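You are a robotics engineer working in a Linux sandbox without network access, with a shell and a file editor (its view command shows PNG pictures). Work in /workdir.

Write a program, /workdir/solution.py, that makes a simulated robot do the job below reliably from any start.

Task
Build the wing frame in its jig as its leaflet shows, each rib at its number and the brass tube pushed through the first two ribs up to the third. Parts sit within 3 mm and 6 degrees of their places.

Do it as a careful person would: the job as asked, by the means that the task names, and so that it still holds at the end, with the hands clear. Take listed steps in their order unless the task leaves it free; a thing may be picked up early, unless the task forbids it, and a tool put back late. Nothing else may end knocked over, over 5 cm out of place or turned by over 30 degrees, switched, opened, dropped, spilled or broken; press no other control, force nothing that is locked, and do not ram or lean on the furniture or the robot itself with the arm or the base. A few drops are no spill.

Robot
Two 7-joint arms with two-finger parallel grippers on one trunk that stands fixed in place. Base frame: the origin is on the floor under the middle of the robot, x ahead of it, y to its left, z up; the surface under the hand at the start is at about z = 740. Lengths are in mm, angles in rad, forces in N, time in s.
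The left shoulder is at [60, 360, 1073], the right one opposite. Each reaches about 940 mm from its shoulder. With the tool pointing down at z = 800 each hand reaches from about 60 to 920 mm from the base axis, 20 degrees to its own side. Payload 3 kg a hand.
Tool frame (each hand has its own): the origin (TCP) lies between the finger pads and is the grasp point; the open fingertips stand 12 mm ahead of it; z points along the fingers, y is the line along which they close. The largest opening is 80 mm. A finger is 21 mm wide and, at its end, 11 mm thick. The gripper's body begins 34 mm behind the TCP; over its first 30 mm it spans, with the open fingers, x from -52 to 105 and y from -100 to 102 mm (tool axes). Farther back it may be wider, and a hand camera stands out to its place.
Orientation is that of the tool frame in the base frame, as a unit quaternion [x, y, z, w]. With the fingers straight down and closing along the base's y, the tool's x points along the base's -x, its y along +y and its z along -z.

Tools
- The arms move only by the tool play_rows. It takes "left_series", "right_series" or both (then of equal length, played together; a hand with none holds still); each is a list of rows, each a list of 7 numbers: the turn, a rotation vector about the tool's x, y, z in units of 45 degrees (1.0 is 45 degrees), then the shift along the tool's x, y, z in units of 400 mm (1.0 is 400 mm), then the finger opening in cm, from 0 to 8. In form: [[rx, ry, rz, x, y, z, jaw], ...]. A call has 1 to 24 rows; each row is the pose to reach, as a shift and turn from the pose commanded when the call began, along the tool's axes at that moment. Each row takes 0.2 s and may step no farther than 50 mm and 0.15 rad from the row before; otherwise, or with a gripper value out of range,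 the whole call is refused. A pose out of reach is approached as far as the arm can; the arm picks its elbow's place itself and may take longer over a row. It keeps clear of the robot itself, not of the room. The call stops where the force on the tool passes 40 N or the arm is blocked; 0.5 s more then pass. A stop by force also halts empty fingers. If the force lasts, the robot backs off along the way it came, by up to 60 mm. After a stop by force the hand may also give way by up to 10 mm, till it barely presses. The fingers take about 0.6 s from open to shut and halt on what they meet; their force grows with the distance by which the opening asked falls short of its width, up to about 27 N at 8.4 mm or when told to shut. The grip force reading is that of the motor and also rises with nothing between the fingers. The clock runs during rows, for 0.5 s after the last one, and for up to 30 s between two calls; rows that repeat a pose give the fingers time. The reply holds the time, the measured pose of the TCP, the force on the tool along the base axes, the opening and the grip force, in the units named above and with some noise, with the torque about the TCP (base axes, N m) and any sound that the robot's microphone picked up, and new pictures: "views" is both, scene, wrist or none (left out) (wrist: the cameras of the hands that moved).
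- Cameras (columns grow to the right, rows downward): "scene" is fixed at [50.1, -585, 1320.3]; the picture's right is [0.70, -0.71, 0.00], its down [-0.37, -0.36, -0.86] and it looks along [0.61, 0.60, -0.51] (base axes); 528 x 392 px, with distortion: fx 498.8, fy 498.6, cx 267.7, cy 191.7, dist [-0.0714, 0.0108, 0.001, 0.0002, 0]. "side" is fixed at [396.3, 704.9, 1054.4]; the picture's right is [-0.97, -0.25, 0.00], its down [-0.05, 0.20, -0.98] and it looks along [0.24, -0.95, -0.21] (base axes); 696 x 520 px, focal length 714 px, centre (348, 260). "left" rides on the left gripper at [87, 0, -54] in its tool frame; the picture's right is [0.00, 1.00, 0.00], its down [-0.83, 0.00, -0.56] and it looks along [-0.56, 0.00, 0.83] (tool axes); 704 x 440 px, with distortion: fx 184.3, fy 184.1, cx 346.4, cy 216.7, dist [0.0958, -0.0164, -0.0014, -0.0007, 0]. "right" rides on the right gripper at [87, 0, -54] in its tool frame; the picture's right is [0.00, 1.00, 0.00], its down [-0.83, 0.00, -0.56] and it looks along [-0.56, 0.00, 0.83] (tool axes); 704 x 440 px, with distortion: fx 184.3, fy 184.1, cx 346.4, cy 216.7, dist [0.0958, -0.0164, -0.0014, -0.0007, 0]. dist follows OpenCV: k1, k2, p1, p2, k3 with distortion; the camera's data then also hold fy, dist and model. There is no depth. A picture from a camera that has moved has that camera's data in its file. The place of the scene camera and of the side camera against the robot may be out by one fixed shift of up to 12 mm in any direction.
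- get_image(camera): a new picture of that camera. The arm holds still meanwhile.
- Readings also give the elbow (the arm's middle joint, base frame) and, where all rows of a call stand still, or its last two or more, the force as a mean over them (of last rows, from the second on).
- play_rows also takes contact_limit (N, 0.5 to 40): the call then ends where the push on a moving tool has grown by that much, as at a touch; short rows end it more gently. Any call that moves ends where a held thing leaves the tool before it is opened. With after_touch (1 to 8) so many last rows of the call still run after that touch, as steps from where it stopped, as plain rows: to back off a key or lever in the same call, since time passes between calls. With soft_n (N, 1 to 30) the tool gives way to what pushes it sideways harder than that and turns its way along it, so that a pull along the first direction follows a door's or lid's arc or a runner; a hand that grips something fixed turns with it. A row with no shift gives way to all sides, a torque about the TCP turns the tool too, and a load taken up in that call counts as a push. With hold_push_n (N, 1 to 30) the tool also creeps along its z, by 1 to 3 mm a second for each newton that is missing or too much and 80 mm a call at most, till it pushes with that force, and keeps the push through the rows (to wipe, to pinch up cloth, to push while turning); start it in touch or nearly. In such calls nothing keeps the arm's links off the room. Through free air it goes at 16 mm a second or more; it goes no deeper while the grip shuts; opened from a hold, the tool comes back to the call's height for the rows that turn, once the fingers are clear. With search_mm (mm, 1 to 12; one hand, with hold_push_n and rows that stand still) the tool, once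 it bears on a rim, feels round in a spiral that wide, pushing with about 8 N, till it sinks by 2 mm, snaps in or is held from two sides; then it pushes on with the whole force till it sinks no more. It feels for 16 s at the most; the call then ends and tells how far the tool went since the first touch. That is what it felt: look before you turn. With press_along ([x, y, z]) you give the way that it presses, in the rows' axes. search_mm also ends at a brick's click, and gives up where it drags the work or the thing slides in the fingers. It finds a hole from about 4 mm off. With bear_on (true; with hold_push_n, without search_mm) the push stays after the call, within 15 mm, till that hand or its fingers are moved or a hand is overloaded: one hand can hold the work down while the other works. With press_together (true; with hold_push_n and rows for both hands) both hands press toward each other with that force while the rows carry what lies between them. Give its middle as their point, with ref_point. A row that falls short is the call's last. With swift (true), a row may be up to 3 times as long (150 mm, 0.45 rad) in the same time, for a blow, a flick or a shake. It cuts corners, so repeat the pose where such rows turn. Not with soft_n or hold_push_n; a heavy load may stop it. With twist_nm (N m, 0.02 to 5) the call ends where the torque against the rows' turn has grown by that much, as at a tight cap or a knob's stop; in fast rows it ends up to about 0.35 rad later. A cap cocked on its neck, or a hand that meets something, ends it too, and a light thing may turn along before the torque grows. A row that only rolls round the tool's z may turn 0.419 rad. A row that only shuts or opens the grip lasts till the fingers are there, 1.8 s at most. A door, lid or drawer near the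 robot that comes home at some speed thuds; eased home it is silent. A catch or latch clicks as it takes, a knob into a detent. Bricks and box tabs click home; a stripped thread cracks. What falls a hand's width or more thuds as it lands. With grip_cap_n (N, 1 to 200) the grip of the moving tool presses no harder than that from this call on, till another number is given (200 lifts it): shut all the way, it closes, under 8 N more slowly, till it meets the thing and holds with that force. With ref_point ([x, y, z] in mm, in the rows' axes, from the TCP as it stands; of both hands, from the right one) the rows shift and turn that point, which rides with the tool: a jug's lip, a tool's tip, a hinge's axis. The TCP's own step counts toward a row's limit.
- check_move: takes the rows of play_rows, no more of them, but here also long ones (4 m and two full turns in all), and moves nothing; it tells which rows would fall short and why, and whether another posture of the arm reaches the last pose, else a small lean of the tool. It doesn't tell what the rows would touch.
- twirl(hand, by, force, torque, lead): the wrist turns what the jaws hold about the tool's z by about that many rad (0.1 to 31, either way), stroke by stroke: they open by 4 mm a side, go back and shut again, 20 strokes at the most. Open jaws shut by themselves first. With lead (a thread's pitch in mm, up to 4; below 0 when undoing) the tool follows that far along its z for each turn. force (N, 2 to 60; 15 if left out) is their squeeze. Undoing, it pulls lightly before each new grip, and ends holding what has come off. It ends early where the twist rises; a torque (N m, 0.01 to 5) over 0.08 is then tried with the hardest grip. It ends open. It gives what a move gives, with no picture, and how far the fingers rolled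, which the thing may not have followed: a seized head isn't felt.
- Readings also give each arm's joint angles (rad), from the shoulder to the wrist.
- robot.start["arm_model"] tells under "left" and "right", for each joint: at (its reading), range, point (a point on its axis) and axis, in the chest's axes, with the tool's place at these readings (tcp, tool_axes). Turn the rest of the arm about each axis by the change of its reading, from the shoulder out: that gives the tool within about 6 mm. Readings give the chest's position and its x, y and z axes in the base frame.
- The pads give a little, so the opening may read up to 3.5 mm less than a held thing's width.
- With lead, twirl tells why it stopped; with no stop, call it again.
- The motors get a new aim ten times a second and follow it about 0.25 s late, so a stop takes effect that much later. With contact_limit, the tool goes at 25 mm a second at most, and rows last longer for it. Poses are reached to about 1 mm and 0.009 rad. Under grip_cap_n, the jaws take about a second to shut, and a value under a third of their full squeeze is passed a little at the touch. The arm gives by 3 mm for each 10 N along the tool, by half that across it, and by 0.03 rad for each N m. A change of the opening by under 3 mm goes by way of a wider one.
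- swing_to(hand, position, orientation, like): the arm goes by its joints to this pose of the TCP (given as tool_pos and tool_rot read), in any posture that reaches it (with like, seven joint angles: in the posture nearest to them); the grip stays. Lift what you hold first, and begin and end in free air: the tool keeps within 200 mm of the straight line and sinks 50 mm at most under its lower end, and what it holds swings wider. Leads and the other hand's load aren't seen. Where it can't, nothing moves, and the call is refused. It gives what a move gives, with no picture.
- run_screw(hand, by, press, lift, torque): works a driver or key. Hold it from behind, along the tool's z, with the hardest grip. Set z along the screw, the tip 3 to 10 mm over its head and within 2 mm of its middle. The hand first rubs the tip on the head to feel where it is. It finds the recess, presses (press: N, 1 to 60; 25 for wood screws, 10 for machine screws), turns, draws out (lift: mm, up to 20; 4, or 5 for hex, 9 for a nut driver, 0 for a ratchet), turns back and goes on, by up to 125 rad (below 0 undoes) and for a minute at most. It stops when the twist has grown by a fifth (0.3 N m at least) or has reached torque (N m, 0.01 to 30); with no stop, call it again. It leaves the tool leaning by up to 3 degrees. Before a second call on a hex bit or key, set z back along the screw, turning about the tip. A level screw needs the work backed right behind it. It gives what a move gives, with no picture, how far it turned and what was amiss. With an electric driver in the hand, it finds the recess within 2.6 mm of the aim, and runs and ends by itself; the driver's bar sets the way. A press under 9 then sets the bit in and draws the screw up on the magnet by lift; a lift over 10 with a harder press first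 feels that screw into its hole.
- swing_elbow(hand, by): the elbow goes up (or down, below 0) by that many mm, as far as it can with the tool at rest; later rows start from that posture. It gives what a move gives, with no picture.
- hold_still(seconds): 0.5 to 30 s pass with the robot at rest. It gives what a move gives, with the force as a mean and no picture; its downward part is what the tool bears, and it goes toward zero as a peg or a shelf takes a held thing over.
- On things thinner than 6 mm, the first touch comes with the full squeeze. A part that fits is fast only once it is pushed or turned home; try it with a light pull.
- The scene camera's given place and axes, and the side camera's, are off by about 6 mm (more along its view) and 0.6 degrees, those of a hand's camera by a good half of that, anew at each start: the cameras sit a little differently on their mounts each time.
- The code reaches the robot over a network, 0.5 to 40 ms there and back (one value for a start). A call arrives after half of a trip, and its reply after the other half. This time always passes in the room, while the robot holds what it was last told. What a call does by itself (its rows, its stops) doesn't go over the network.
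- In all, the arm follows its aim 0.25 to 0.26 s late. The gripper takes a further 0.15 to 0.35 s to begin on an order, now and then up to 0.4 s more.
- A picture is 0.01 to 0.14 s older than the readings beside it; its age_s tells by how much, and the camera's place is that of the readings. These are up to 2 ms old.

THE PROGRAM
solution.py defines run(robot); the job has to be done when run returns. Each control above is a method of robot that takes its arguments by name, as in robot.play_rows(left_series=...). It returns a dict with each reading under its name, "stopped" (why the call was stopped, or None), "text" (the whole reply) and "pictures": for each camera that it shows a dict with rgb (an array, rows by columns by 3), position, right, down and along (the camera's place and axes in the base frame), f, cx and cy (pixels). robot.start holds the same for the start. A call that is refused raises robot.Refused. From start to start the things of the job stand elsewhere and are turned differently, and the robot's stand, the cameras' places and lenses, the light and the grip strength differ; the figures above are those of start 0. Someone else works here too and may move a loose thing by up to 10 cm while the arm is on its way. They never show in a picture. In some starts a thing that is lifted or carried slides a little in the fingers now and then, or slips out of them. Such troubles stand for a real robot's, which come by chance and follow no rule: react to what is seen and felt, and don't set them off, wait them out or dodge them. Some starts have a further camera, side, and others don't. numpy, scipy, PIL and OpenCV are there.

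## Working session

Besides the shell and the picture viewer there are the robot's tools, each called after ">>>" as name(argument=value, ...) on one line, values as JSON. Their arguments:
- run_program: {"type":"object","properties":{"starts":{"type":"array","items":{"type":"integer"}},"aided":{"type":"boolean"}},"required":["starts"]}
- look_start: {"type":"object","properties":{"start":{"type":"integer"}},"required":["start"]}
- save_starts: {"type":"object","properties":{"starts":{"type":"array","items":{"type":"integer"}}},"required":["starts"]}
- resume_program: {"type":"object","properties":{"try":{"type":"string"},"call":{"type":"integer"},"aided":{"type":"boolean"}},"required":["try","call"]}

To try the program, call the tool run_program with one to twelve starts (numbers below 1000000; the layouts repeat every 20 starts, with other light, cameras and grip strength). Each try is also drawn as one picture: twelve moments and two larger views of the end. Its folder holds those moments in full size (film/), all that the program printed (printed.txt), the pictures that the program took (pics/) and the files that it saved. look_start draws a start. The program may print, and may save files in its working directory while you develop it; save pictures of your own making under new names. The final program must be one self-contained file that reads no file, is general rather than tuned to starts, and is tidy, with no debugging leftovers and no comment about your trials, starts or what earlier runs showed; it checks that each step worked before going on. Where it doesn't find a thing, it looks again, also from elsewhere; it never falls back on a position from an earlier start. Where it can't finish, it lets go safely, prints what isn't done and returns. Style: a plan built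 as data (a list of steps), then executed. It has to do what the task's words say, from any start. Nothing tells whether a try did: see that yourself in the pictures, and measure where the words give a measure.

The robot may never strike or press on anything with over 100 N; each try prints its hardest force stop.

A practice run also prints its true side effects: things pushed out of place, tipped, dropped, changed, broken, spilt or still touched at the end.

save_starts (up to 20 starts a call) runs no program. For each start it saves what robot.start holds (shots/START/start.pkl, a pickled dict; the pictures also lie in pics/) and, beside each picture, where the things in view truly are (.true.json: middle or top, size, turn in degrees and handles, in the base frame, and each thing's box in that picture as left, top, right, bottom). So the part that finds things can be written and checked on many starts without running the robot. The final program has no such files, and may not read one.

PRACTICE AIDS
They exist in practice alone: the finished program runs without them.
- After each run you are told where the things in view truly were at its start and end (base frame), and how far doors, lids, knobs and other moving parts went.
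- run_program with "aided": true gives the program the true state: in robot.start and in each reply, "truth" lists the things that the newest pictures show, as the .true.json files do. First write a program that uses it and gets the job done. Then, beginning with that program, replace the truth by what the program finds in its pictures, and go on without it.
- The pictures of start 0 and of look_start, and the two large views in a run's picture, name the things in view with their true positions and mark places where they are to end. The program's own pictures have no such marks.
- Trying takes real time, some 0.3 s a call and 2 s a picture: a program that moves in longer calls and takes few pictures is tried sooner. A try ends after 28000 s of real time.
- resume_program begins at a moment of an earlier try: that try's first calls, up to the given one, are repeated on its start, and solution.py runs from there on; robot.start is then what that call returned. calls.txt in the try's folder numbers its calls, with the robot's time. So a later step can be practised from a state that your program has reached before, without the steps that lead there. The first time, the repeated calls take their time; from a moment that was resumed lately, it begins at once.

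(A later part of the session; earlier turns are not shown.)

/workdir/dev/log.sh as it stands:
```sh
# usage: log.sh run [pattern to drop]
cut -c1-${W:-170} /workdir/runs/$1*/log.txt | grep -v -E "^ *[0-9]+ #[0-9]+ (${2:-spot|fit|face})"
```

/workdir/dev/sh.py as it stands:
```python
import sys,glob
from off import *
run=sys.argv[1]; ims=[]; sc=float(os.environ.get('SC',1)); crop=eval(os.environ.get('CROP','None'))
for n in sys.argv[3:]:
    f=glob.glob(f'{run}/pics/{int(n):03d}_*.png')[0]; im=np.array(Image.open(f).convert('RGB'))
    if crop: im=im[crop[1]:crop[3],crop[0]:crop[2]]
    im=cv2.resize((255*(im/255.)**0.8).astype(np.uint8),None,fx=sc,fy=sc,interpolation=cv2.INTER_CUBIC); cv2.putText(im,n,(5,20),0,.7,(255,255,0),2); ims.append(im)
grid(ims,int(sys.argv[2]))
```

>>> run_program(starts=[2,5,7,9,11,14], aided=true)

```text
start 2: the program ran to its end; ended at 1475 s after 704 calls; force stops 0; side effects: none; picture: runs/042_start2/film.png
truly, at the start (base frame, mm): wing jig middle [539.0, -220.0, 763.0], turned -90.0 degrees; first rib middle [542.0, 94.0, 762.0], turned -16.0 degrees; second rib middle [634.0, 66.0, 762.0], turned -16.0 degrees; third rib middle [479.0, 107.0, 762.0], turned -16.0 degrees; fourth rib middle [571.0, 79.0, 762.0], turned -16.0 degrees; fifth rib middle [447.0, 112.0, 762.0], turned -16.0 degrees; sixth rib middle [601.0, 67.0, 762.0], turned -16.0 degrees; seventh rib middle [508.0, 91.0, 762.0], turned -16.0 degrees; spruce spar middle [700.0, -220.0, 761.0], turned -90.0 degrees; spruce spar middle [723.0, -220.0, 761.0], turned -90.0 degrees; balsa leading edge middle [746.0, -220.0, 763.0], turned -90.0 degrees; balsa trailing edge middle [773.0, -220.0, 761.0], turned -90.0 degrees; brass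 joiner tube middle [677.0, -220.0, 762.0], turned -90.0 degrees; balsa tip block middle [721.0, 39.0, 750.0], turned -15.0 degrees; rib holder middle [538.0, 79.0, 749.0], turned -16.0 degrees; brass nose weight middle [480.0, -520.0, 752.0], turned -90.0 degrees
truly, at the end (base frame, mm): wing jig middle [539.0, -220.0, 763.0], turned -90.0 degrees; first rib middle [542.0, 94.0, 762.0], turned -16.0 degrees; second rib middle [634.0, 66.0, 762.0], turned -16.0 degrees; third rib middle [479.0, 107.0, 762.0], turned -16.0 degrees; fourth rib middle [571.0, 79.0, 762.0], turned -16.0 degrees; fifth rib middle [447.0, 112.0, 762.0], turned -16.0 degrees; sixth rib middle [601.0, 67.0, 762.0], turned -16.0 degrees; seventh rib middle [508.0, 91.0, 762.0], turned -16.0 degrees; spruce spar middle [691.0, -220.0, 761.0], turned -90.0 degrees; spruce spar middle [505.0, -204.0, 770.0], turned -90.0 degrees; balsa leading edge middle [742.0, -221.0, 761.0], turned -90.0 degrees; balsa trailing edge middle [761.0, -221.0, 761.0], turned -90.0 degrees; brass joiner tube middle [677.0, -220.0, 762.0], turned -90.0 degrees; balsa tip block middle [525.0, -366.0, 777.0], turned -90.0 degrees; blue canopy middle [609.0, -595.0, 751.0], turned -90.0 degrees; yellow flight battery middle [555.0, -520.0, 752.0], turned -86.0 degrees
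truly, parts that move: brown mailer tuck flap turns from 90 (shut) to 0 (open) degrees: -0 at the start, -0 to -0 on the way, -0 at the end; brown mailer lid turns from 90 (shut) to 0 (open) degrees: -0 at the start, -0 to -0 on the way, -0 at the end
set the tip block on its pins: the tip block was not found
RESULT set the tip block on its pins True
lay the lower spar: the lower spar was not found
RESULT lay the lower spar True
lay the leading edge: the leading edge was not found
lay the leading edge: there is no room to grip the leading edge
lay the leading edge: there is no room to grip the leading edge
lay the leading edge: there is no room to grip the leading edge
RESULT lay the leading edge False
lay the trailing edge: there is no room to grip the trailing edge
lay the trailing edge: there is no room to grip the trailing edge
lay the trailing edge: there is no room to grip the trailing edge
lay the trailing edge: there is no room to grip the trailing edge
RESULT lay the trailing edge False

start 5: the program ran to its end; ended at 1177 s after 664 calls; force stops 0; side effects: none; picture: runs/042_start5/film.png
truly, at the start (base frame, mm): wing jig middle [589.0, -120.0, 763.0], turned -90.0 degrees; first rib middle [618.0, 172.0, 762.0], turned -1.0 degrees; second rib middle [714.0, 168.0, 762.0], turned -1.0 degrees; third rib middle [554.0, 170.0, 762.0], turned -1.0 degrees; fourth rib middle [650.0, 166.0, 762.0], turned -1.0 degrees; fifth rib middle [522.0, 166.0, 762.0], turned -1.0 degrees; sixth rib middle [682.0, 161.0, 762.0], turned -1.0 degrees; seventh rib middle [586.0, 161.0, 762.0], turned -1.0 degrees; spruce spar middle [744.0, -133.0, 761.0], turned -88.0 degrees; spruce spar middle [767.0, -132.0, 761.0], turned -88.0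 degrees; balsa leading edge middle [790.0, -132.0, 763.0], turned -88.0 degrees; balsa trailing edge middle [817.0, -130.0, 761.0], turned -88.0 degrees; brass joiner tube middle [721.0, -134.0, 762.0], turned -88.0 degrees; balsa tip block middle [788.0, 216.0, 750.0], turned -2.0 degrees; yellow flight battery middle [605.0, -420.0, 752.0], turned -86.0 degrees; brass nose weight middle [530.0, -420.0, 752.0], turned -90.0 degrees
truly, at the end (base frame, mm): wing jig middle [589.0, -120.0, 763.0], turned -90.0 degrees; first rib middle [618.0, 172.0, 762.0], turned -1.0 degrees; second rib middle [714.0, 168.0, 762.0], turned -1.0 degrees; third rib middle [554.0, 170.0, 762.0], turned -1.0 degrees; fourth rib middle [650.0, 166.0, 762.0], turned -1.0 degrees; fifth rib middle [522.0, 166.0, 762.0], turned -1.0 degrees; sixth rib middle [682.0, 161.0, 762.0], turned -1.0 degrees; seventh rib middle [586.0, 161.0, 762.0], turned -1.0 degrees; spruce spar middle [736.0, -133.0, 761.0], turned -88.0 degrees; spruce spar middle [555.0, -103.0, 770.0], turned -90.0 degrees; balsa leading edge middle [522.0, -102.0, 773.0], turned -87.0 degrees; balsa trailing edge middle [640.0, -105.0, 770.0], turned -98.0 degrees; brass joiner tube middle [721.0, -134.0, 762.0], turned -88.0 degrees; balsa tip block middle [575.0, -265.0, 777.0], turned -91.0 degrees; green outer wing middle [530.0, -563.0, 763.0], turned -90.0 degrees; grey motor pod middle [754.0, -555.0, 775.0], turned -90.0 degrees
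truly, parts that move: brown mailer right lid wing turns from 90 (shut) to 0 (open) degrees: 0 at the start, 0 to 0 on the way, 0 at the end; brown mailer lid turns from 90 (shut) to 0 (open) degrees: -0 at the start, -0 to -0 on the way, -0 at the end
set the tip block on its pins: the tip block was not found
RESULT set the tip block on its pins True
lay the lower spar: the lower spar was not found
RESULT lay the lower spar True
lay the leading edge: the leading edge was not found
RESULT lay the leading edge True
lay the trailing edge: the trailing edge was not found
RESULT lay the trailing edge True

start 7: the program ran to its end; ended at 1438 s after 740 calls; force stops 0; side effects: none; picture: runs/042_start7/film.png
truly, at the start (base frame, mm): wing jig middle [589.0, -170.0, 763.0], turned -90.0 degrees; first rib middle [608.0, 145.0, 762.0], turned -18.0 degrees; second rib middle [699.0, 114.0, 762.0], turned -18.0 degrees; third rib middle [546.0, 160.0, 762.0], turned -18.0 degrees; fourth rib middle [637.0, 129.0, 762.0], turned -18.0 degrees; fifth rib middle [514.0, 166.0, 762.0], turned -18.0 degrees; sixth rib middle [666.0, 116.0, 762.0], turned -18.0 degrees; seventh rib middle [574.0, 143.0, 762.0], turned -18.0 degrees; spruce spar middle [741.0, -180.0, 761.0], turned -88.0 degrees; spruce spar middle [764.0, -179.0, 761.0], turned -88.0 degrees; balsa leading edge middle [787.0, -178.0, 763.0], turned -88.0 degrees; balsa trailing edge middle [814.0, -177.0, 761.0], turned -88.0 degrees; brass joiner tube middle [718.0, -181.0, 762.0], turned -88.0 degrees; balsa tip block middle [765.0, 101.0, 750.0], turned 9.0 degrees; rib holder middle [604.0, 130.0, 749.0], turned -18.0 degrees; red spares carton middle [635.0, 363.0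, 748.0], turned -95.0 degrees
truly, at the end (base frame, mm): wing jig middle [589.0, -170.0, 763.0], turned -90.0 degrees; first rib middle [608.0, 145.0, 762.0], turned -18.0 degrees; second rib middle [699.0, 114.0, 762.0], turned -18.0 degrees; third rib middle [546.0, 160.0, 762.0], turned -18.0 degrees; fourth rib middle [637.0, 129.0, 762.0], turned -18.0 degrees; fifth rib middle [514.0, 166.0, 762.0], turned -18.0 degrees; sixth rib middle [666.0, 116.0, 762.0], turned -18.0 degrees; seventh rib middle [574.0, 143.0, 762.0], turned -18.0 degrees; spruce spar middle [733.0, -180.0, 761.0], turned -88.0 degrees; spruce spar middle [555.0, -154.0, 770.0], turned -90.0 degrees; balsa leading edge middle [521.0, -155.0, 772.0], turned -87.0 degrees; balsa trailing edge middle [671.0, -156.0, 755.0], turned -97.0 degrees; brass joiner tube middle [717.0, -181.0, 762.0], turned -88.0 degrees; balsa tip block middle [576.0, -315.0, 777.0], turned -88.0 degrees; green outer wing middle [530.0, -613.0, 763.0], turned -90.0 degrees; blue canopy middle [659.0, -545.0, 751.0], turned -90.0 degrees
truly, parts that move: brown mailer lid turns from 90 (shut) to 0 (open) degrees: -0 at the start, -0 to -0 on the way, -0 at the end; brown mailer tuck flap turns from 90 (shut) to 0 (open) degrees: -0 at the start, -0 to -0 on the way, -0 at the end
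set the tip block on its pins: the tip block was not found
RESULT set the tip block on its pins True
lay the lower spar: the lower spar was not found
RESULT lay the lower spar True
lay the leading edge: the leading edge was not found
RESULT lay the leading edge True
lay the trailing edge: the trailing edge was not found
lay the trailing edge: there is no room to grip the trailing edge
lay the trailing edge: there is no room to grip the trailing edge
lay the trailing edge: there is no room to grip the trailing edge
RESULT lay the trailing edge False

start 9: the program ran to its end; ended at 84 s after 42 calls; force stops 0; side effects: none; picture: runs/042_start9/film.png
truly, at the start (base frame, mm): wing jig middle [589.0, -220.0, 763.0], turned -90.0 degrees; first rib middle [589.0, 89.0, 762.0], turned 15.0 degrees; second rib middle [682.0, 113.0, 762.0], turned 15.0 degrees; third rib middle [529.0, 69.0, 762.0], turned 15.0 degrees; fourth rib middle [622.0, 92.0, 762.0], turned 15.0 degrees; fifth rib middle [499.0, 56.0, 762.0], turned 15.0 degrees; sixth rib middle [654.0, 97.0, 762.0], turned 15.0 degrees; seventh rib middle [562.0, 69.0, 762.0], turned 15.0 degrees; spruce spar middle [750.0, -220.0, 761.0], turned -90.0 degrees; spruce spar middle [773.0, -220.0, 761.0], turned -90.0 degrees; balsa leading edge middle [796.0, -220.0, 763.0], turned -90.0 degrees; balsa trailing edge middle [823.0, -220.0, 761.0], turned -90.0 degrees; brass joiner tube middle [727.0, -220.0, 762.0], turned -90.0 degrees; balsa tip block middle [780.0, 89.0, 750.0], turned 21.0 degrees; brass nose weight middle [530.0, -520.0, 752.0], turned -90.0 degrees; yellow flight battery middle [605.0, -520.0, 752.0], turned -86.0 degrees
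truly, at the end (base frame, mm): wing jig middle [589.0, -220.0, 763.0], turned -90.0 degrees; first rib middle [589.0, 89.0, 762.0], turned 15.0 degrees; second rib middle [682.0, 113.0, 762.0], turned 15.0 degrees; third rib middle [529.0, 69.0, 762.0], turned 15.0 degrees; fourth rib middle [622.0, 92.0, 762.0], turned 15.0 degrees; fifth rib middle [499.0, 56.0, 762.0], turned 15.0 degrees; sixth rib middle [654.0, 97.0, 762.0], turned 15.0 degrees; seventh rib middle [562.0, 69.0, 762.0], turned 15.0 degrees; spruce spar middle [750.0, -220.0, 761.0], turned -90.0 degrees; spruce spar middle [773.0, -220.0, 761.0], turned -90.0 degrees; balsa leading edge middle [796.0, -220.0, 763.0], turned -90.0 degrees; balsa trailing edge middle [823.0, -220.0, 761.0], turned -90.0 degrees; brass joiner tube middle [727.0, -220.0, 762.0], turned -90.0 degrees; balsa tip block middle [780.0, 89.0, 750.0], turned 21.0 degrees; stick holder middle [775.0, -220.0, 751.0], turned -90.0 degrees; yellow flight battery middle [605.0, -520.0, 752.0], turned -86.0 degrees
truly, parts that move: brown mailer lid turns from 90 (shut) to 0 (open) degrees: -0 at the start, -0 to -0 on the way, -0 at the end; brown mailer tuck flap turns from 90 (shut) to 0 (open) degrees: -0 at the start, -0 to -0 on the way, -0 at the end

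start 11: the program ran to its end; ended at 1670 s after 930 calls; force stops 0; side effects: none; picture: runs/042_start11/film.png
truly, at the start (base frame, mm): wing jig middle [589.0, -220.0, 763.0], turned -90.0 degrees; first rib middle [603.0, 102.0, 762.0], turned -21.0 degrees; second rib middle [692.0, 66.0, 762.0], turned -21.0 degrees; third rib middle [542.0, 122.0, 762.0], turned -21.0 degrees; fourth rib middle [631.0, 85.0, 762.0], turned -21.0 degrees; fifth rib middle [511.0, 130.0, 762.0], turned -21.0 degrees; sixth rib middle [660.0, 70.0, 762.0], turned -21.0 degrees; seventh rib middle [569.0, 103.0, 762.0], turned -21.0 degrees; spruce spar middle [736.0, -217.0, 761.0], turned -89.0 degrees; spruce spar middle [759.0, -216.0, 761.0], turned -89.0 degrees; balsa leading edge middle [782.0, -216.0, 763.0], turned -89.0 degrees; balsa trailing edge middle [809.0, -216.0, 761.0], turned -89.0 degrees; brass joiner tube middle [713.0, -217.0, 762.0], turned -89.0 degrees; balsa tip block middle [769.0, 108.0, 750.0], turned -17.0 degrees; yellow flight battery middle [605.0, -520.0, 752.0], turned -86.0 degrees; brass nose weight middle [530.0, -520.0, 752.0], turned -90.0 degrees
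truly, at the end (base frame, mm): wing jig middle [589.0, -220.0, 763.0], turned -90.0 degrees; first rib middle [603.0, 102.0, 762.0], turned -21.0 degrees; second rib middle [692.0, 66.0, 762.0], turned -21.0 degrees; third rib middle [542.0, 122.0, 762.0], turned -21.0 degrees; fourth rib middle [631.0, 85.0, 762.0], turned -21.0 degrees; fifth rib middle [511.0, 130.0, 762.0], turned -21.0 degrees; sixth rib middle [660.0, 70.0, 762.0], turned -21.0 degrees; seventh rib middle [569.0, 103.0, 762.0], turned -21.0 degrees; spruce spar middle [728.0, -217.0, 761.0], turned -89.0 degrees; spruce spar middle [555.0, -203.0, 770.0], turned -90.0 degrees; balsa leading edge middle [521.0, -202.0, 772.0], turned -87.0 degrees; balsa trailing edge middle [640.0, -205.0, 770.0], turned -98.0 degrees; brass joiner tube middle [714.0, -217.0, 762.0], turned -89.0 degrees; balsa tip block middle [576.0, -366.0, 777.0], turned -91.0 degrees; yellow flight battery middle [605.0, -520.0, 752.0], turned -86.0 degrees; brown mailer lid middle [584.0, 543.0, 741.0], turned to -0.0 degrees (shut 90.0, open 0.0)
truly, parts that move: brown mailer lid turns from 90 (shut) to 0 (open) degrees: -0 at the start, -0 to -0 on the way, -0 at the end; brown mailer tuck flap turns from 90 (shut) to 0 (open) degrees: -0 at the start, -0 to -0 on the way, -0 at the end
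set the tip block on its pins: the tip block was not found
RESULT set the tip block on its pins True
lay the lower spar: the lower spar was not found
RESULT lay the lower spar True
lay the leading edge: the leading edge was not found
lay the leading edge: the leading edge is not in its place
RESULT lay the leading edge True
lay the trailing edge: the trailing edge was not found
RESULT lay the trailing edge True

start 14: the program ran to its end; ended at 1394 s after 827 calls; force stops 0; side effects: none; picture: runs/042_start14/film.png
truly, at the start (base frame, mm): wing jig middle [639.0, -120.0, 763.0], turned -90.0 degrees; first rib middle [638.0, 204.0, 762.0], turned 20.0 degrees; second rib middle [729.0, 235.0, 762.0], turned 20.0 degrees; third rib middle [580.0, 179.0, 762.0], turned 20.0 degrees; fourth rib middle [671.0, 210.0, 762.0], turned 20.0 degrees; fifth rib middle [551.0, 165.0, 762.0], turned 20.0 degrees; sixth rib middle [702.0, 217.0, 762.0], turned 20.0 degrees; seventh rib middle [612.0, 182.0, 762.0], turned 20.0 degrees; spruce spar middle [797.0, -122.0, 761.0], turned -91.0 degrees; spruce spar middle [820.0, -122.0, 761.0], turned -91.0 degrees; balsa leading edge middle [843.0, -123.0, 763.0], turned -91.0 degrees; balsa trailing edge middle [870.0, -123.0, 761.0], turned -91.0 degrees; brass joiner tube middle [774.0, -122.0, 762.0], turned -91.0 degrees; balsa tip block middle [830.0, 137.0, 750.0], turned 13.0 degrees; brass nose weight middle [580.0, -420.0, 752.0], turned -90.0 degrees; yellow flight battery middle [655.0, -420.0, 752.0], turned -86.0 degrees
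truly, at the end (base frame, mm): wing jig middle [639.0, -120.0, 763.0], turned -90.0 degrees; first rib middle [638.0, 204.0, 762.0], turned 20.0 degrees; second rib middle [729.0, 235.0, 762.0], turned 20.0 degrees; third rib middle [580.0, 179.0, 762.0], turned 20.0 degrees; fourth rib middle [671.0, 210.0, 762.0], turned 20.0 degrees; fifth rib middle [551.0, 165.0, 762.0], turned 20.0 degrees; sixth rib middle [702.0, 217.0, 762.0], turned 20.0 degrees; seventh rib middle [612.0, 182.0, 762.0], turned 20.0 degrees; spruce spar middle [787.0, -122.0, 761.0], turned -90.0 degrees; spruce spar middle [605.0, -103.0, 770.0], turned -90.0 degrees; balsa leading edge middle [571.0, -102.0, 772.0], turned -87.0 degrees; balsa trailing edge middle [690.0, -105.0, 770.0], turned -98.0 degrees; brass joiner tube middle [773.0, -122.0, 762.0], turned -91.0 degrees; balsa tip block middle [625.0, -265.0, 777.0], turned -91.0 degrees; green outer wing middle [580.0, -563.0, 763.0], turned -90.0 degrees; green wing's holder middle [580.0, -575.0, 749.0], turned -90.0 degrees
truly, parts that move: brown mailer right lid wing turns from 90 (shut) to 0 (open) degrees: 0 at the start, 0 to 0 on the way, 0 at the end; brown mailer right back ear turns from 90 (shut) to 0 (open) degrees: 0 at the start, 0 to 0 on the way, 0 at the end
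set the tip block on its pins: the tip block was not found
RESULT set the tip block on its pins True
lay the lower spar: the lower spar was not found
RESULT lay the lower spar True
lay the leading edge: the leading edge was not found
RESULT lay the leading edge True
lay the trailing edge: the trailing edge was not found
RESULT lay the trailing edge True
```

```bash
cd /workdir; W=200 sh dev/log.sh 042_start9 'xxx' | head -50; echo; W=200 sh dev/log.sh 042_start2 'face|STATE|ribs|press |spot|fit|parked|drag|last look|can_go' | awk '/RESULT lay the lower/{f=1} f' | grep -v -E 'found (rib|tube|upper)' | head -60;  echo; W=200 sh dev/log.sh 042_start7 'face|STATE|ribs|press |spot|fit|parked|drag|last look|can_go' | awk '/RESULT lay the leading/{f=1} f' | grep -v -E 'found (rib|tube|upper)' | head -40
```

```text
   4 #2 parked (-0.18 0.16 -0.17 2.06 0.04 0.93 -0.38)
  20 #11 parked (-0.23 0.15 -0.13 2.06 0.03 0.92 -0.37)
  33 #18 spot jig 0.84 [584.00 -227.00 754.20 | 0.00 0.00 0.00]
  34 #18 fit jig 6 0.36 [587.92 -229.33 754.20 | 0.00 0.00 -0.04]
  34 #18 fit jig 6 0.08 [584.15 -221.22 754.20 | -0.00 -0.00 179.06]
  35 #18 spot stick holder 0.45 [779.92 -229.44 740.00 | 0.00 0.00 0.00]
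  35 #18 fit stick holder 6 0.42 [776.77 -229.70 740.00 | -0.00 -0.00 0.29]
  36 #18 spot rib holder 0.55 [594.00 76.00 740.00 | 0.00 0.00 16.00]
  36 #18 fit rib holder 6 0.39 [593.91 77.98 740.00 | 0.00 0.00 15.16]
  36 #18 fit leaflet 6 0.17 [857.23 -148.71 740.00 | -0.00 -0.00 5.50]
  60 #30 parked (-0.30 0.16 -0.05 2.05 0.01 0.93 -0.36)
  82 #42 fit jig 8 0.51 [590.65 -225.66 754.20 | 0.00 0.00 -0.03]
  82 #42 Traceback (most recent call last):
  File "solution.py", line 2008, in run
    if not RESUME: bench.survey()
                   ~~~~~~~~~~~~^^
  File "solution.py", line 956, in survey
    self.calibrate(views)
    ~~~~~~~~~~~~~~^^^^^^^
  File "solution.py", line 990, in calibrate
    raise Setback("the pictures of the jig do not agree")
<run_path>.Setback: the pictures of the jig do not agree


 920 #395 RESULT lay the lower spar True
 923 #395 route leading edge 21.64 R x-56 z9.5 l0 r3 o14 c10 rake:R y-0 l8 by(-30 0)
 948 #407 route leading edge 21.64 R x-56 z9.5 l0 r3 o14 c10 rake:R y-0 l8 by(-30 0)
 968 #423 shove down False (0.71 0.13 0.93) (-0.50 -0.30 -0.50)
 978 #435 shoved (-29.09 0.43 0.03) (-30.00 0.03 0.00) (-0.20 0.40 -0.20)
 980 #436 route leading edge 9.80 R x-56 z9.5 l0 r6 o17 c10 None
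 986 #438 T-moved leading edge (746.00 -220.00 763.00 -90.00 0.00) (719.00 -220.00 763.00 -90.00 0.00)
1000 #447 route leading edge 9.80 R x-56 z9.5 l0 r6 o17 c10 None
1013 #456 gripped leading edge 7.10 8.00 (0.24 -0.10 -0.17) (-0.05 -0.14 0.01)
1019 #459 DROPPED leading edge [719.79 -220.85 796.26 | -6.08 0.06 89.59]
1019 #459 STEP lay the leading edge 0
1019 #459 SETBACK the leading edge was not found 
1028 #464 T-moved leading edge (719.00 -220.00 763.00 -90.00 0.00) (742.00 -221.00 761.00 -90.00 144.00)
1075 #484 found trailing edge 0.98 [772.70 -220.55 758.13 | -0.00 0.00 90.01]
1185 #497 sightings (0.53 0.53 0.52 0.52) [744.26 -222.84 768.00 | 90.00 0.00 -90.00]
1219 #497 sightings (0.53 0.53 0.52 0.52) [744.26 -222.84 768.00 | 90.00 0.00 -90.00]
1226 #497 hunted leading edge 0.96 (741.35 -221.15 761.62) [739.09 -221.16 757.17 | 26.90 0.10 89.86]
1226 #497 STEP lay the leading edge 1
1259 #511 shove down True (0.06 0.45 0.06) (0.40 0.10 0.90)
1262 #513 shoved (-12.14 0.45 -0.24) (-12.00 -0.00 -0.00) (1.20 -0.90 2.30)
1267 #514 SETBACK there is no room to grip the leading edge 
1276 #519 T-moved trailing edge (773.00 -220.00 761.00 -90.00 0.00) (761.00 -221.00 761.00 -90.00 0.00)
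1313 #539 found trailing edge 0.99 [761.53 -221.09 758.07 | -0.00 0.00 89.87]
1388 #552 sightings (0.87 0.86 0.86 0.85) [746.35 -221.15 768.00 | 90.00 0.00 -90.00]
1420 #552 sightings (0.87 0.86 0.86 0.85) [746.35 -221.15 768.00 | 90.00 0.00 -90.00]
1426 #552 hunted leading edge 0.95 (741.06 -221.32 761.40) [738.31 -221.32 757.22 | 33.39 -0.02 89.93]
1426 #552 STEP lay the leading edge 2
1428 #552 SETBACK there is no room to grip the leading edge 
1495 #577 found trailing edge 0.97 [761.46 -220.98 758.17 | 0.00 0.00 89.81]
1599 #590 sightings (0.87 0.87 0.87 0.85) [736.06 -221.32 768.00 | 90.00 0.00 90.00]
1634 #590 sightings (0.87 0.87 0.87 0.85) [736.06 -221.32 768.00 | 90.00 0.00 90.00]
1641 #590 hunted leading edge 0.93 (741.30 -221.36 760.96) [738.08 -221.36 757.13 | 40.05 -0.01 89.91]
1641 #590 STEP lay the leading edge 3
1644 #590 SETBACK there is no room to grip the leading edge 
1644 #590 RESULT lay the leading edge False
1644 #590 SETBACK there is no room to grip the trailing edge Traceback (most recent call last):
  File "solution.py", line 2025, in main
    hand = fetch(bench, part, [goal])
  File "solution.py", line 1611, in fetch
    raise Setback(f"there is no room to grip the {part.name}")
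<run_path>.Setback: there is no room to grip the trailing edge

1659 #592 STEP lay the trailing edge 0
1660 #592 SETBACK there is no room to grip the trailing edge 
1702 #613 found trailing edge 0.98 [761.26 -221.20 758.15 | -0.00 -0.00 89.85]
1779 #626 sightings (0.88 0.88 0.88 0.86) [736.30 -221.36 768.00 | 90.00 0.00 90.00]
1810 #626 sightings (0.88 0.88 0.88 0.86) [736.30 -221.36 768.00 | 90.00 0.00 90.00]
1815 #626 hunted leading edge 0.96 (741.06 -221.22 761.71) [738.79 -221.22 757.26 | 27.03 0.02 89.91]
1815 #626 STEP lay the trailing edge 1
1816 #626 SETBACK there is no room to grip the trailing edge 
1887 #651 found trailing edge 0.95 [761.74 -220.89 758.24 | 0.00 0.00 89.86]
1972 #664 sightings (0.53 0.53 0.52 0.52) [744.06 -223.22 768.00 | 90.00 0.00 -90.00]
2011 #664 sightings (0.53 0.53 0.52 0.52) [744.06 -223.22 768.00 | 90.00 0.00 -90.00]
2017 #664 hunted leading edge 0.93 (741.12 -221.20 761.30) [738.30 -221.20 757.18 | 34.46 0.04 89.90]
2017 #664 STEP lay the trailing edge 2
2017 #664 SETBACK there is no room to grip the trailing edge 
2080 #689 found trailing edge 0.99 [761.34 -220.62 758.18 | 0.00 0.00 89.83]
2154 #702 sightings (0.87 0.87 0.87 0.85) [736.12 -221.20 768.00 | 90.00 0.00 90.00]
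2185 #702 sightings (0.87 0.87 0.87 0.85) [736.12 -221.20 768.00 | 90.00 0.00 90.00]
2191 #702 hunted leading edge 0.94 (741.15 -221.25 760.96) [738.11 -221.25 756.99 | 37.35 -0.02 89.93]

1284 #533 RESULT lay the leading edge True
1297 #546 shove down False (-0.30 -0.36 -0.27) (0.10 0.80 1.10)
1303 #554 shoved (-10.20 -1.36 -0.37) (-10.99 -0.40 0.00) (0.90 0.00 0.50)
1307 #555 route trailing edge 18.57 R x-56 z9.5 l0 r3 o28 c6 drag:R y2 l10 by(-48 -2)
1312 #557 T-moved upper spar (741.00 -180.00 761.00 -88.00 0.00) (733.00 -180.00 761.00 -88.00 0.00)
1326 #566 route trailing edge 18.57 R x-56 z9.5 l0 r3 o28 c6 drag:R y2 l10 by(-48 -2)
1342 #582 shove down True (0.38 -0.57 -0.26) (-0.90 -0.10 0.20)
1355 #588 shoved (-48.02 -2.37 0.74) (-47.97 -1.79 -0.00) (1.00 -0.10 2.30)
1357 #589 route trailing edge 8.23 R x-12 z9.5 l0 r3 o28 c8 None
1362 #591 T-moved trailing edge (814.00 -177.00 761.00 -88.00 0.00) (770.00 -179.00 761.00 -88.00 0.00)
1375 #600 route trailing edge 9.80 R x-56 z9.5 l0 r6 o25 c10 None
1396 #620 gripped trailing edge 14.70 16.00 (-0.60 -0.19 0.56) (0.16 0.02 0.11)
1404 #623 DROPPED trailing edge [657.51 -156.93 826.85 | -0.50 0.30 83.51]
1404 #623 STEP lay the trailing edge 0
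1404 #623 SETBACK the trailing edge was not found 
1413 #628 T-moved trailing edge (770.00 -179.00 761.00 -88.00 0.00) (671.00 -156.00 755.00 -97.00 168.00)
1538 #662 sightings (0.81 0.81 0.77 0.75) [672.21 -155.29 756.00 | 90.00 0.00 -98.00]
1591 #662 sightings (0.81 0.81 0.77 0.75) [672.21 -155.29 756.00 | 90.00 0.00 -98.00]
1601 #662 hunted trailing edge 0.91 (670.73 -156.50 757.06) [671.79 -156.64 754.53 | -22.92 -0.07 82.70]
1601 #662 STEP lay the trailing edge 1
1609 #662 SETBACK there is no room to grip the trailing edge 
1751 #702 sightings (0.78 0.78 0.76 0.75) [671.45 -156.89 756.00 | 90.00 0.00 -98.00]
1782 #702 sightings (0.78 0.78 0.76 0.75) [671.45 -156.89 756.00 | 90.00 0.00 -98.00]
1788 #702 hunted trailing edge 0.90 (670.86 -156.11 756.45) [671.72 -156.22 753.84 | -18.50 -0.03 82.68]
1788 #702 STEP lay the trailing edge 2
1793 #702 SETBACK there is no room to grip the trailing edge 
1951 #738 sightings (0.81 0.81 0.78 0.78) [668.14 -155.73 756.00 | 90.00 0.00 82.00]
1983 #738 sightings (0.81 0.81 0.78 0.78) [668.14 -155.73 756.00 | 90.00 0.00 82.00]
1992 #738 hunted trailing edge 0.90 (670.78 -156.47 757.00) [671.86 -156.61 754.47 | -23.40 -0.06 82.69]
1992 #738 STEP lay the trailing edge 3
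1998 #738 SETBACK there is no room to grip the trailing edge 
1998 #738 RESULT lay the trailing edge False
```

```bash
cd /workdir; ls runs/042_start9/pics | grep png | tr '\n' ' '; cat src/c_vision.py; SC=0.75 python dev/sh.py runs/042_start9 3 $(ls runs/042_start9/pics | grep png | grep -v '^000' | cut -d_ -f1 | head -15)
```

```text
000_left.png 000_right.png 000_scene.png 000_side.png 007_right.png 009_right.png 011_right.png 019_left.png 021_left.png 023_left.png 029_left.png 032_left.png 036_left.png 044_right.png 046_right.png 049_right.png 051_right.png 055_right.png 

# ---------------------------------------------------------------- vision

class View:
    """One picture of a hand's camera."""

    def __init__(self, hand, picture):
        self.hand, self.tool = hand, hand.tool
        self.rgb = np.asarray(picture["rgb"], np.float32)
        self.focal = np.array([picture["f"], picture.get("fy", picture["f"])])
        self.centre = np.array([picture["cx"], picture["cy"]])
        self.dist = picture.get("dist", np.zeros(5))
        self.given = pose(picture["position"])
        self.given[:3, :3] = np.transpose([picture["right"], picture["down"], picture["along"]])
        self.clear = np.zeros(self.rgb.shape[:2], np.uint8)
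        self.clear[6:-66, 6:-6] = 1
        for piece in fingers_as_seen(hand.gap):
            blank_out(self.clear, self.project(apply(self.tool, piece)), 1 if hand.gap < 40 else 12)

    @property
    def frame(self):
        return self.given @ self.hand.mount_error

    def project(self, points):
        """The pixels of base-frame points; those out of the lens's range land far outside."""
        local = apply(inverse(self.frame), points)
        x, y = np.moveaxis(local[..., :2] / np.maximum(local[..., 2:], 1e-3), -1, 0)
        k1, k2, p1, p2, k3 = self.dist
        x, y = np.clip(x, -5, 5), np.clip(y, -5, 5)
        r2 = np.minimum(x * x + y * y, 4.5)
        gain = 1 + r2 * (k1 + r2 * (k2 + r2 * k3))
        bent = (x * gain + 2 * p1 * x * y + p2 * (r2 + 2 * x * x), y * gain + p1 * (r2 + 2 * y * y) + 2 * p2 * x * y)
        return np.stack(bent, -1) * self.focal + self.centre

    def usable(self, pixels):
        """Whether the pixels lie in the picture, clear of the gripper."""
        return sample(self.clear, pixels, order=0) > 0

    def masked(self, border, outlines):
        """This view with all blanked out that lies beyond the border or within the outlines, given as base-frame points."""
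        view, inside = copy.copy(self), np.zeros_like(self.clear)
        rim = np.linspace(border, np.roll(border, -1, 0), 20, axis=1).reshape(-1, 3)
        cv2.fillPoly(inside, [np.int32(self.project(rim))], 1)
        view.clear = self.clear * cv2.erode(inside, np.ones((9, 9)))
        for points in outlines:
            blank_out(view.clear, self.project(points), 3)
        return view

    def classes(self):
        """How much each pixel looks like wood, dark plastic, paper and the mat; the gripper's body gives the white."""
        white = np.median(self.rgb[-40:-5, 200:-200], axis=(0, 1))
        rgb = cv2.GaussianBlur(self.rgb, (0, 0), 0.6) / white
        red, green, blue = np.moveaxis(rgb, -1, 0)
        level = rgb.mean(2)
        wood = ramp((red - blue) / (0.4 * level + 0.6), 0.09, 0.22) * ramp(red - green, -0.08, -0.02)
        mat = ramp((green - red) / (level + 0.05), 0.1, 0.22)
        plain, light = np.clip(1 - wood - mat, 0, 1), ramp(level, 0.45, 0.65)
        return np.dstack([wood, plain * (1 - light), plain * light, mat]).astype(np.float32)


def blank_out(image, pixels, border):
    outline = cv2.convexHull(np.int32(pixels.round()))
    cv2.fillConvexPoly(image, outline, 0)
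    cv2.polylines(image, [outline], True, 0, border)


def ramp(values, low, high):
    return np.clip((values - low) / (high - low), 0, 1)


def sample(image, pixels, order=1):
    return map_coordinates(image, [pixels[..., 1], pixels[..., 0]], order=order)


def overhead(views, mix, points):
    """The mix of classes that the views show on a level grid of points, the steep and near views counting most."""
    total, weights = 0.0, 1e-12
    for view in views:
        pixels = view.project(points).astype(np.float32)
        sight = view.frame[:3, 3] - points
        weight = sight[..., 2] ** 4 / np.sum(sight ** 2, -1) ** 3
        weight *= cv2.remap(view.clear, pixels, None, cv2.INTER_NEAREST)
        total += weight * cv2.remap(view.classes[..., :len(mix)] @ np.float32(mix), pixels, None, cv2.INTER_LINEAR)
        weights += weight
    return total / weights


def level_grid(xs, ys, z):
    return np.stack(np.broadcast_arrays(xs[None], ys[:, None], z), -1)


def outside(points, region):
    """How far each point lies outside the outline of the region's points, as seen from above."""
    lines = ConvexHull(region[:, :2]).equations
    return (points[..., :2] @ lines[:, :2].T + lines[:, 2]).max(-1)


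def find_mat(views):
    """The corners of the green mat that covers the bench, as far as it is near."""
    grid = level_grid(np.arange(350, 1000, 4), np.arange(-600, 600, 4), TABLE)
    green = cv2.morphologyEx(np.uint8(overhead(views, (0, 0, 0, 1), grid) > 0.5), cv2.MORPH_OPEN, np.ones((4, 4)))
    patches = cv2.connectedComponents(green)[1]
    points = grid[patches == 1 + np.argmax(np.bincount(patches.ravel())[1:])]
    return points[ConvexHull(points[:, :2]).vertices]


def stencil(corners, cell):
    """Points and weights that add up to 1 on a footprint and 0 around it; the ends count as much as the middle."""
    low, high = corners[:, :2].min(0), corners[:, :2].max(0)
    axes = [np.arange(a - 5 * cell, b + 5 * cell, cell / 2) for a, b in zip(low, high)]
    points = np.stack(np.meshgrid(*axes), -1).reshape(-1, 2)
    out = outside(points, corners)
    long = np.argmax(high - low)
    along = points[:, long] - (low + high)[long] / 2
    beyond = np.abs(along) - (high - low)[long] / 2
    abreast = (points[:, 1 - long] > low[1 - long]) & (points[:, 1 - long] < high[1 - long])
    inside, ring = out < 0, (out > 1.5 * cell) & (out < 4.5 * cell)
    weights = (inside / inside.sum() - (ring & (beyond < 0)) / np.sum(ring & (beyond < 0))) / 3
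    for end in (along < 0, along > 0):
        within, past = inside & end & (beyond > -4 * cell), ring & end & abreast & (beyond > 0)
        weights += (within / within.sum() - past / past.sum()) / 3
    return points[weights != 0], weights[weights != 0]


def search(views, corners, mix, centre, span, yaws, cell=1.5, taken=()):
    """The best place (score, pose) for a footprint within the span of the centre, whose z is the height to look at.

    The outlines in taken belong to other things and are blanked out.
    """
    points, weights = stencil(corners, cell)
    radius = int(np.linalg.norm(points, axis=1).max() / cell) + 2
    counts = np.ceil(np.broadcast_to(span, 2) / cell).astype(int)
    xs, ys = (middle + cell * np.arange(-count - radius, count + radius + 1) for middle, count in zip(centre, counts))
    grid = level_grid(xs, ys, centre[2])
    seen = overhead(views, mix, grid).astype(np.float32)
    for other in taken:
        blank_out(seen, (other[:, :2] - (xs[0], ys[0])) / cell, 2)
    best = (-np.inf, None)
    for yaw in yaws:
        cells = np.int32((points @ pose(z=yaw)[:2, :2].T / cell).round()) + radius
        kernel = np.zeros((2 * radius + 1,) * 2, np.float32)
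        np.add.at(kernel, (cells[:, 1], cells[:, 0]), weights)
        _, score, _, (column, row) = cv2.minMaxLoc(cv2.matchTemplate(seen, kernel, cv2.TM_CCORR))
        if score > best[0]:
            best = (score, pose(grid[row + radius, column + radius], z=yaw))
    return best


def outline_samples(view, thing, others):
    """The thing's edges that stand out against the background: points and directions across them, in its frame."""
    shape, eye = thing.shape, apply(inverse(thing.pose), view.frame[:3, 3])
    sight = shape.points - eye
    facing = np.einsum("ijk,ik->ij", shape.normals, unit(sight))
    rim = (facing[:, 0] * facing[:, 1] < 0) & view.usable(view.project(apply(thing.pose, shape.points)))
    points, sight = shape.points[rim], sight[rim]
    across = unit(np.cross(shape.tangents[rim], sight))
    across *= np.sign(np.einsum("ik,ijk->i", across, shape.normals[rim]))[:, None]
    depth = np.linalg.norm(sight, axis=1)
    pixel = across * depth[:, None] / (1.2 * view.focal[0])
    free = np.isfinite(shape.hit(eye, unit(sight - 1.2 * pixel)))
    for steps in (0.3, 2.5):
        free &= np.isinf(shape.hit(eye, unit(sight + steps * pixel)))
    free &= shape.hit(eye, unit(sight - 0.05 * pixel)) > depth - 1.5
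    points, across, tangents, pixel, depth = (a[free] for a in (points, across, shape.tangents[rim], pixel, depth))
    free = np.ones(len(points), bool)
    for other in others:
        into = inverse(other.pose) @ thing.pose
        for steps in (-2, 2.5):
            met = other.bulk.hit(apply(into, eye), unit(points + steps * pixel - eye) @ into[:3, :3].T)
            free &= np.isinf(met) if other.colour == thing.colour and steps > 0 else met > depth - 1.5
    return points[free], across[free], tangents[free]


def printed_samples(view, thing, others):
    """The points of the thing's printed lines that nothing covers."""
    points, tangents = thing.lines[:, 0], thing.lines[:, 1]
    across = np.cross(tangents, (0, 0, 1))
    free = view.usable(view.project(apply(thing.pose, points)))
    for other in (thing, *others):
        into = inverse(other.pose) @ thing.pose
        eye = apply(inverse(other.pose), view.frame[:3, 3])
        for side in (-2.5, 2.5):
            sight = apply(into, points[free] + side * across[free]) - eye
            free[free] = other.bulk.hit(eye, unit(sight)) > np.linalg.norm(sight, axis=1) - 1
    return points[free], across[free], tangents[free]


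def find_edges(view, thing, samples, reach, printed):
    """Looks across each sample for the picture's edge or line, as far as reach pixels.

    Gives the points that were in sight, the pixels found, the directions across them, and which were found.
    """
    points, across, tangents = samples
    pixels, ahead, aside = (view.project(apply(thing.pose, points + 0.1 * step)) for step in (0, tangents, across))
    normals = unit(ahead - pixels) @ [[0, 1], [-1, 0]]
    normals *= np.sign(np.sum((aside - pixels) * normals, 1))[:, None]
    seen = view.usable(pixels + 2.5 * normals) & view.usable(pixels - 2.5 * normals)
    points, pixels, normals = points[seen], pixels[seen], normals[seen]
    offsets = np.arange(-reach - 5, reach + 5.1, 0.25)
    profiles = sample(view.rgb @ np.float32(thing.colour), pixels[:, None] + normals[:, None] * offsets[:, None])
    if printed:
        strength, least = -gaussian_filter1d(profiles, 6, order=2) * 36, 1.5
    else:
        strength, least = -gaussian_filter1d(profiles, 3.5, order=1) * 4, 3.5
    peaks = np.zeros_like(strength)
    inner = strength[:, 1:-1]
    peaks[:, 1:-1] = inner * ((inner >= strength[:, :-2]) & (inner > strength[:, 2:]))
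    best = np.argmax(peaks * (np.abs(offsets) <= reach) * (1 - 0.5 * np.abs(offsets) / reach), 1).clip(1, len(offsets) - 2)
    before, peak, after = (strength[np.arange(len(best)), best + k] for k in (-1, 0, 1))
    offset = offsets[best] + 0.125 * (before - after) / np.minimum(before - 2 * peak + after, -1e-6)
    return points, pixels + normals * offset[:, None], normals, (peak > least) & (np.abs(offset) <= reach)


def fit(views, thing, spread, others=(), reaches=(6, 3, 2), calibrate=False):
    """Moves the thing's pose till its edges lie on the pictures'; gives the share of them that then do.

    spread: how far the pose may be off, in mm along and degrees about the thing's axes. With calibrate,
    the views are of one hand and the error of its camera's mount is found as well.
    """
    start, swell = thing.pose, 0.0
    firmness = 1 / np.r_[spread[:3], np.radians(spread[3:]), 0.15, np.r_[5, 5, 5, 0.01, 0.01, 0.01][:6 * calibrate]]
    share = 0.0
    for reach in reaches:
        found = [(view, False, *find_edges(view, thing, outline_samples(view, thing, others), reach, False))
                 for view in views]
        if thing.lines is not None:
            found += [(view, True, *find_edges(view, thing, printed_samples(view, thing, others), reach, True))
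                      for view in views]
        for _ in range(4):
            slopes, misses, hits = [], [], []
            for view, printed, points, pixels, normals, good in found:
                placed = apply(thing.pose, points)
                now = view.project(placed)
                slope = np.stack([np.sum((view.project(placed + step) - now) * normals, 1) for step in 0.01 * np.eye(3)], 1) / 0.01
                own, lens = slope @ thing.pose[:3, :3], slope @ view.frame[:3, :3]
                columns = [own, np.cross(points, own), np.full((len(points), 1), 1.0 - printed)]
                if calibrate:
                    columns += [-lens, -np.cross(apply(inverse(view.frame), placed), lens)]
                slopes.append(np.hstack(columns))
                misses.append(np.sum((pixels - now) * normals, 1) - swell * (not printed))
                hits.append(good)
            slopes, misses, hits = map(np.concatenate, (slopes, misses, hits))
            weights = hits / (1 + (misses / (reach / 4)) ** 2)
            off = np.r_[untwist(inverse(start) @ thing.pose), swell, untwist(views[0].hand.mount_error)[:6 * calibrate]]
            step = np.linalg.solve(slopes.T * weights @ slopes + np.diag(firmness ** 2),
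                                   slopes.T @ (weights * misses) - firmness ** 2 * off)
            thing.pose = thing.pose @ twist(step[:6])
            swell += step[6]
            if calibrate:
                views[0].hand.mount_error = views[0].hand.mount_error @ twist(step[7:])
        share = np.sum(hits & (np.abs(misses) < 1.0)) / (len(misses) + 5)
    return share
```

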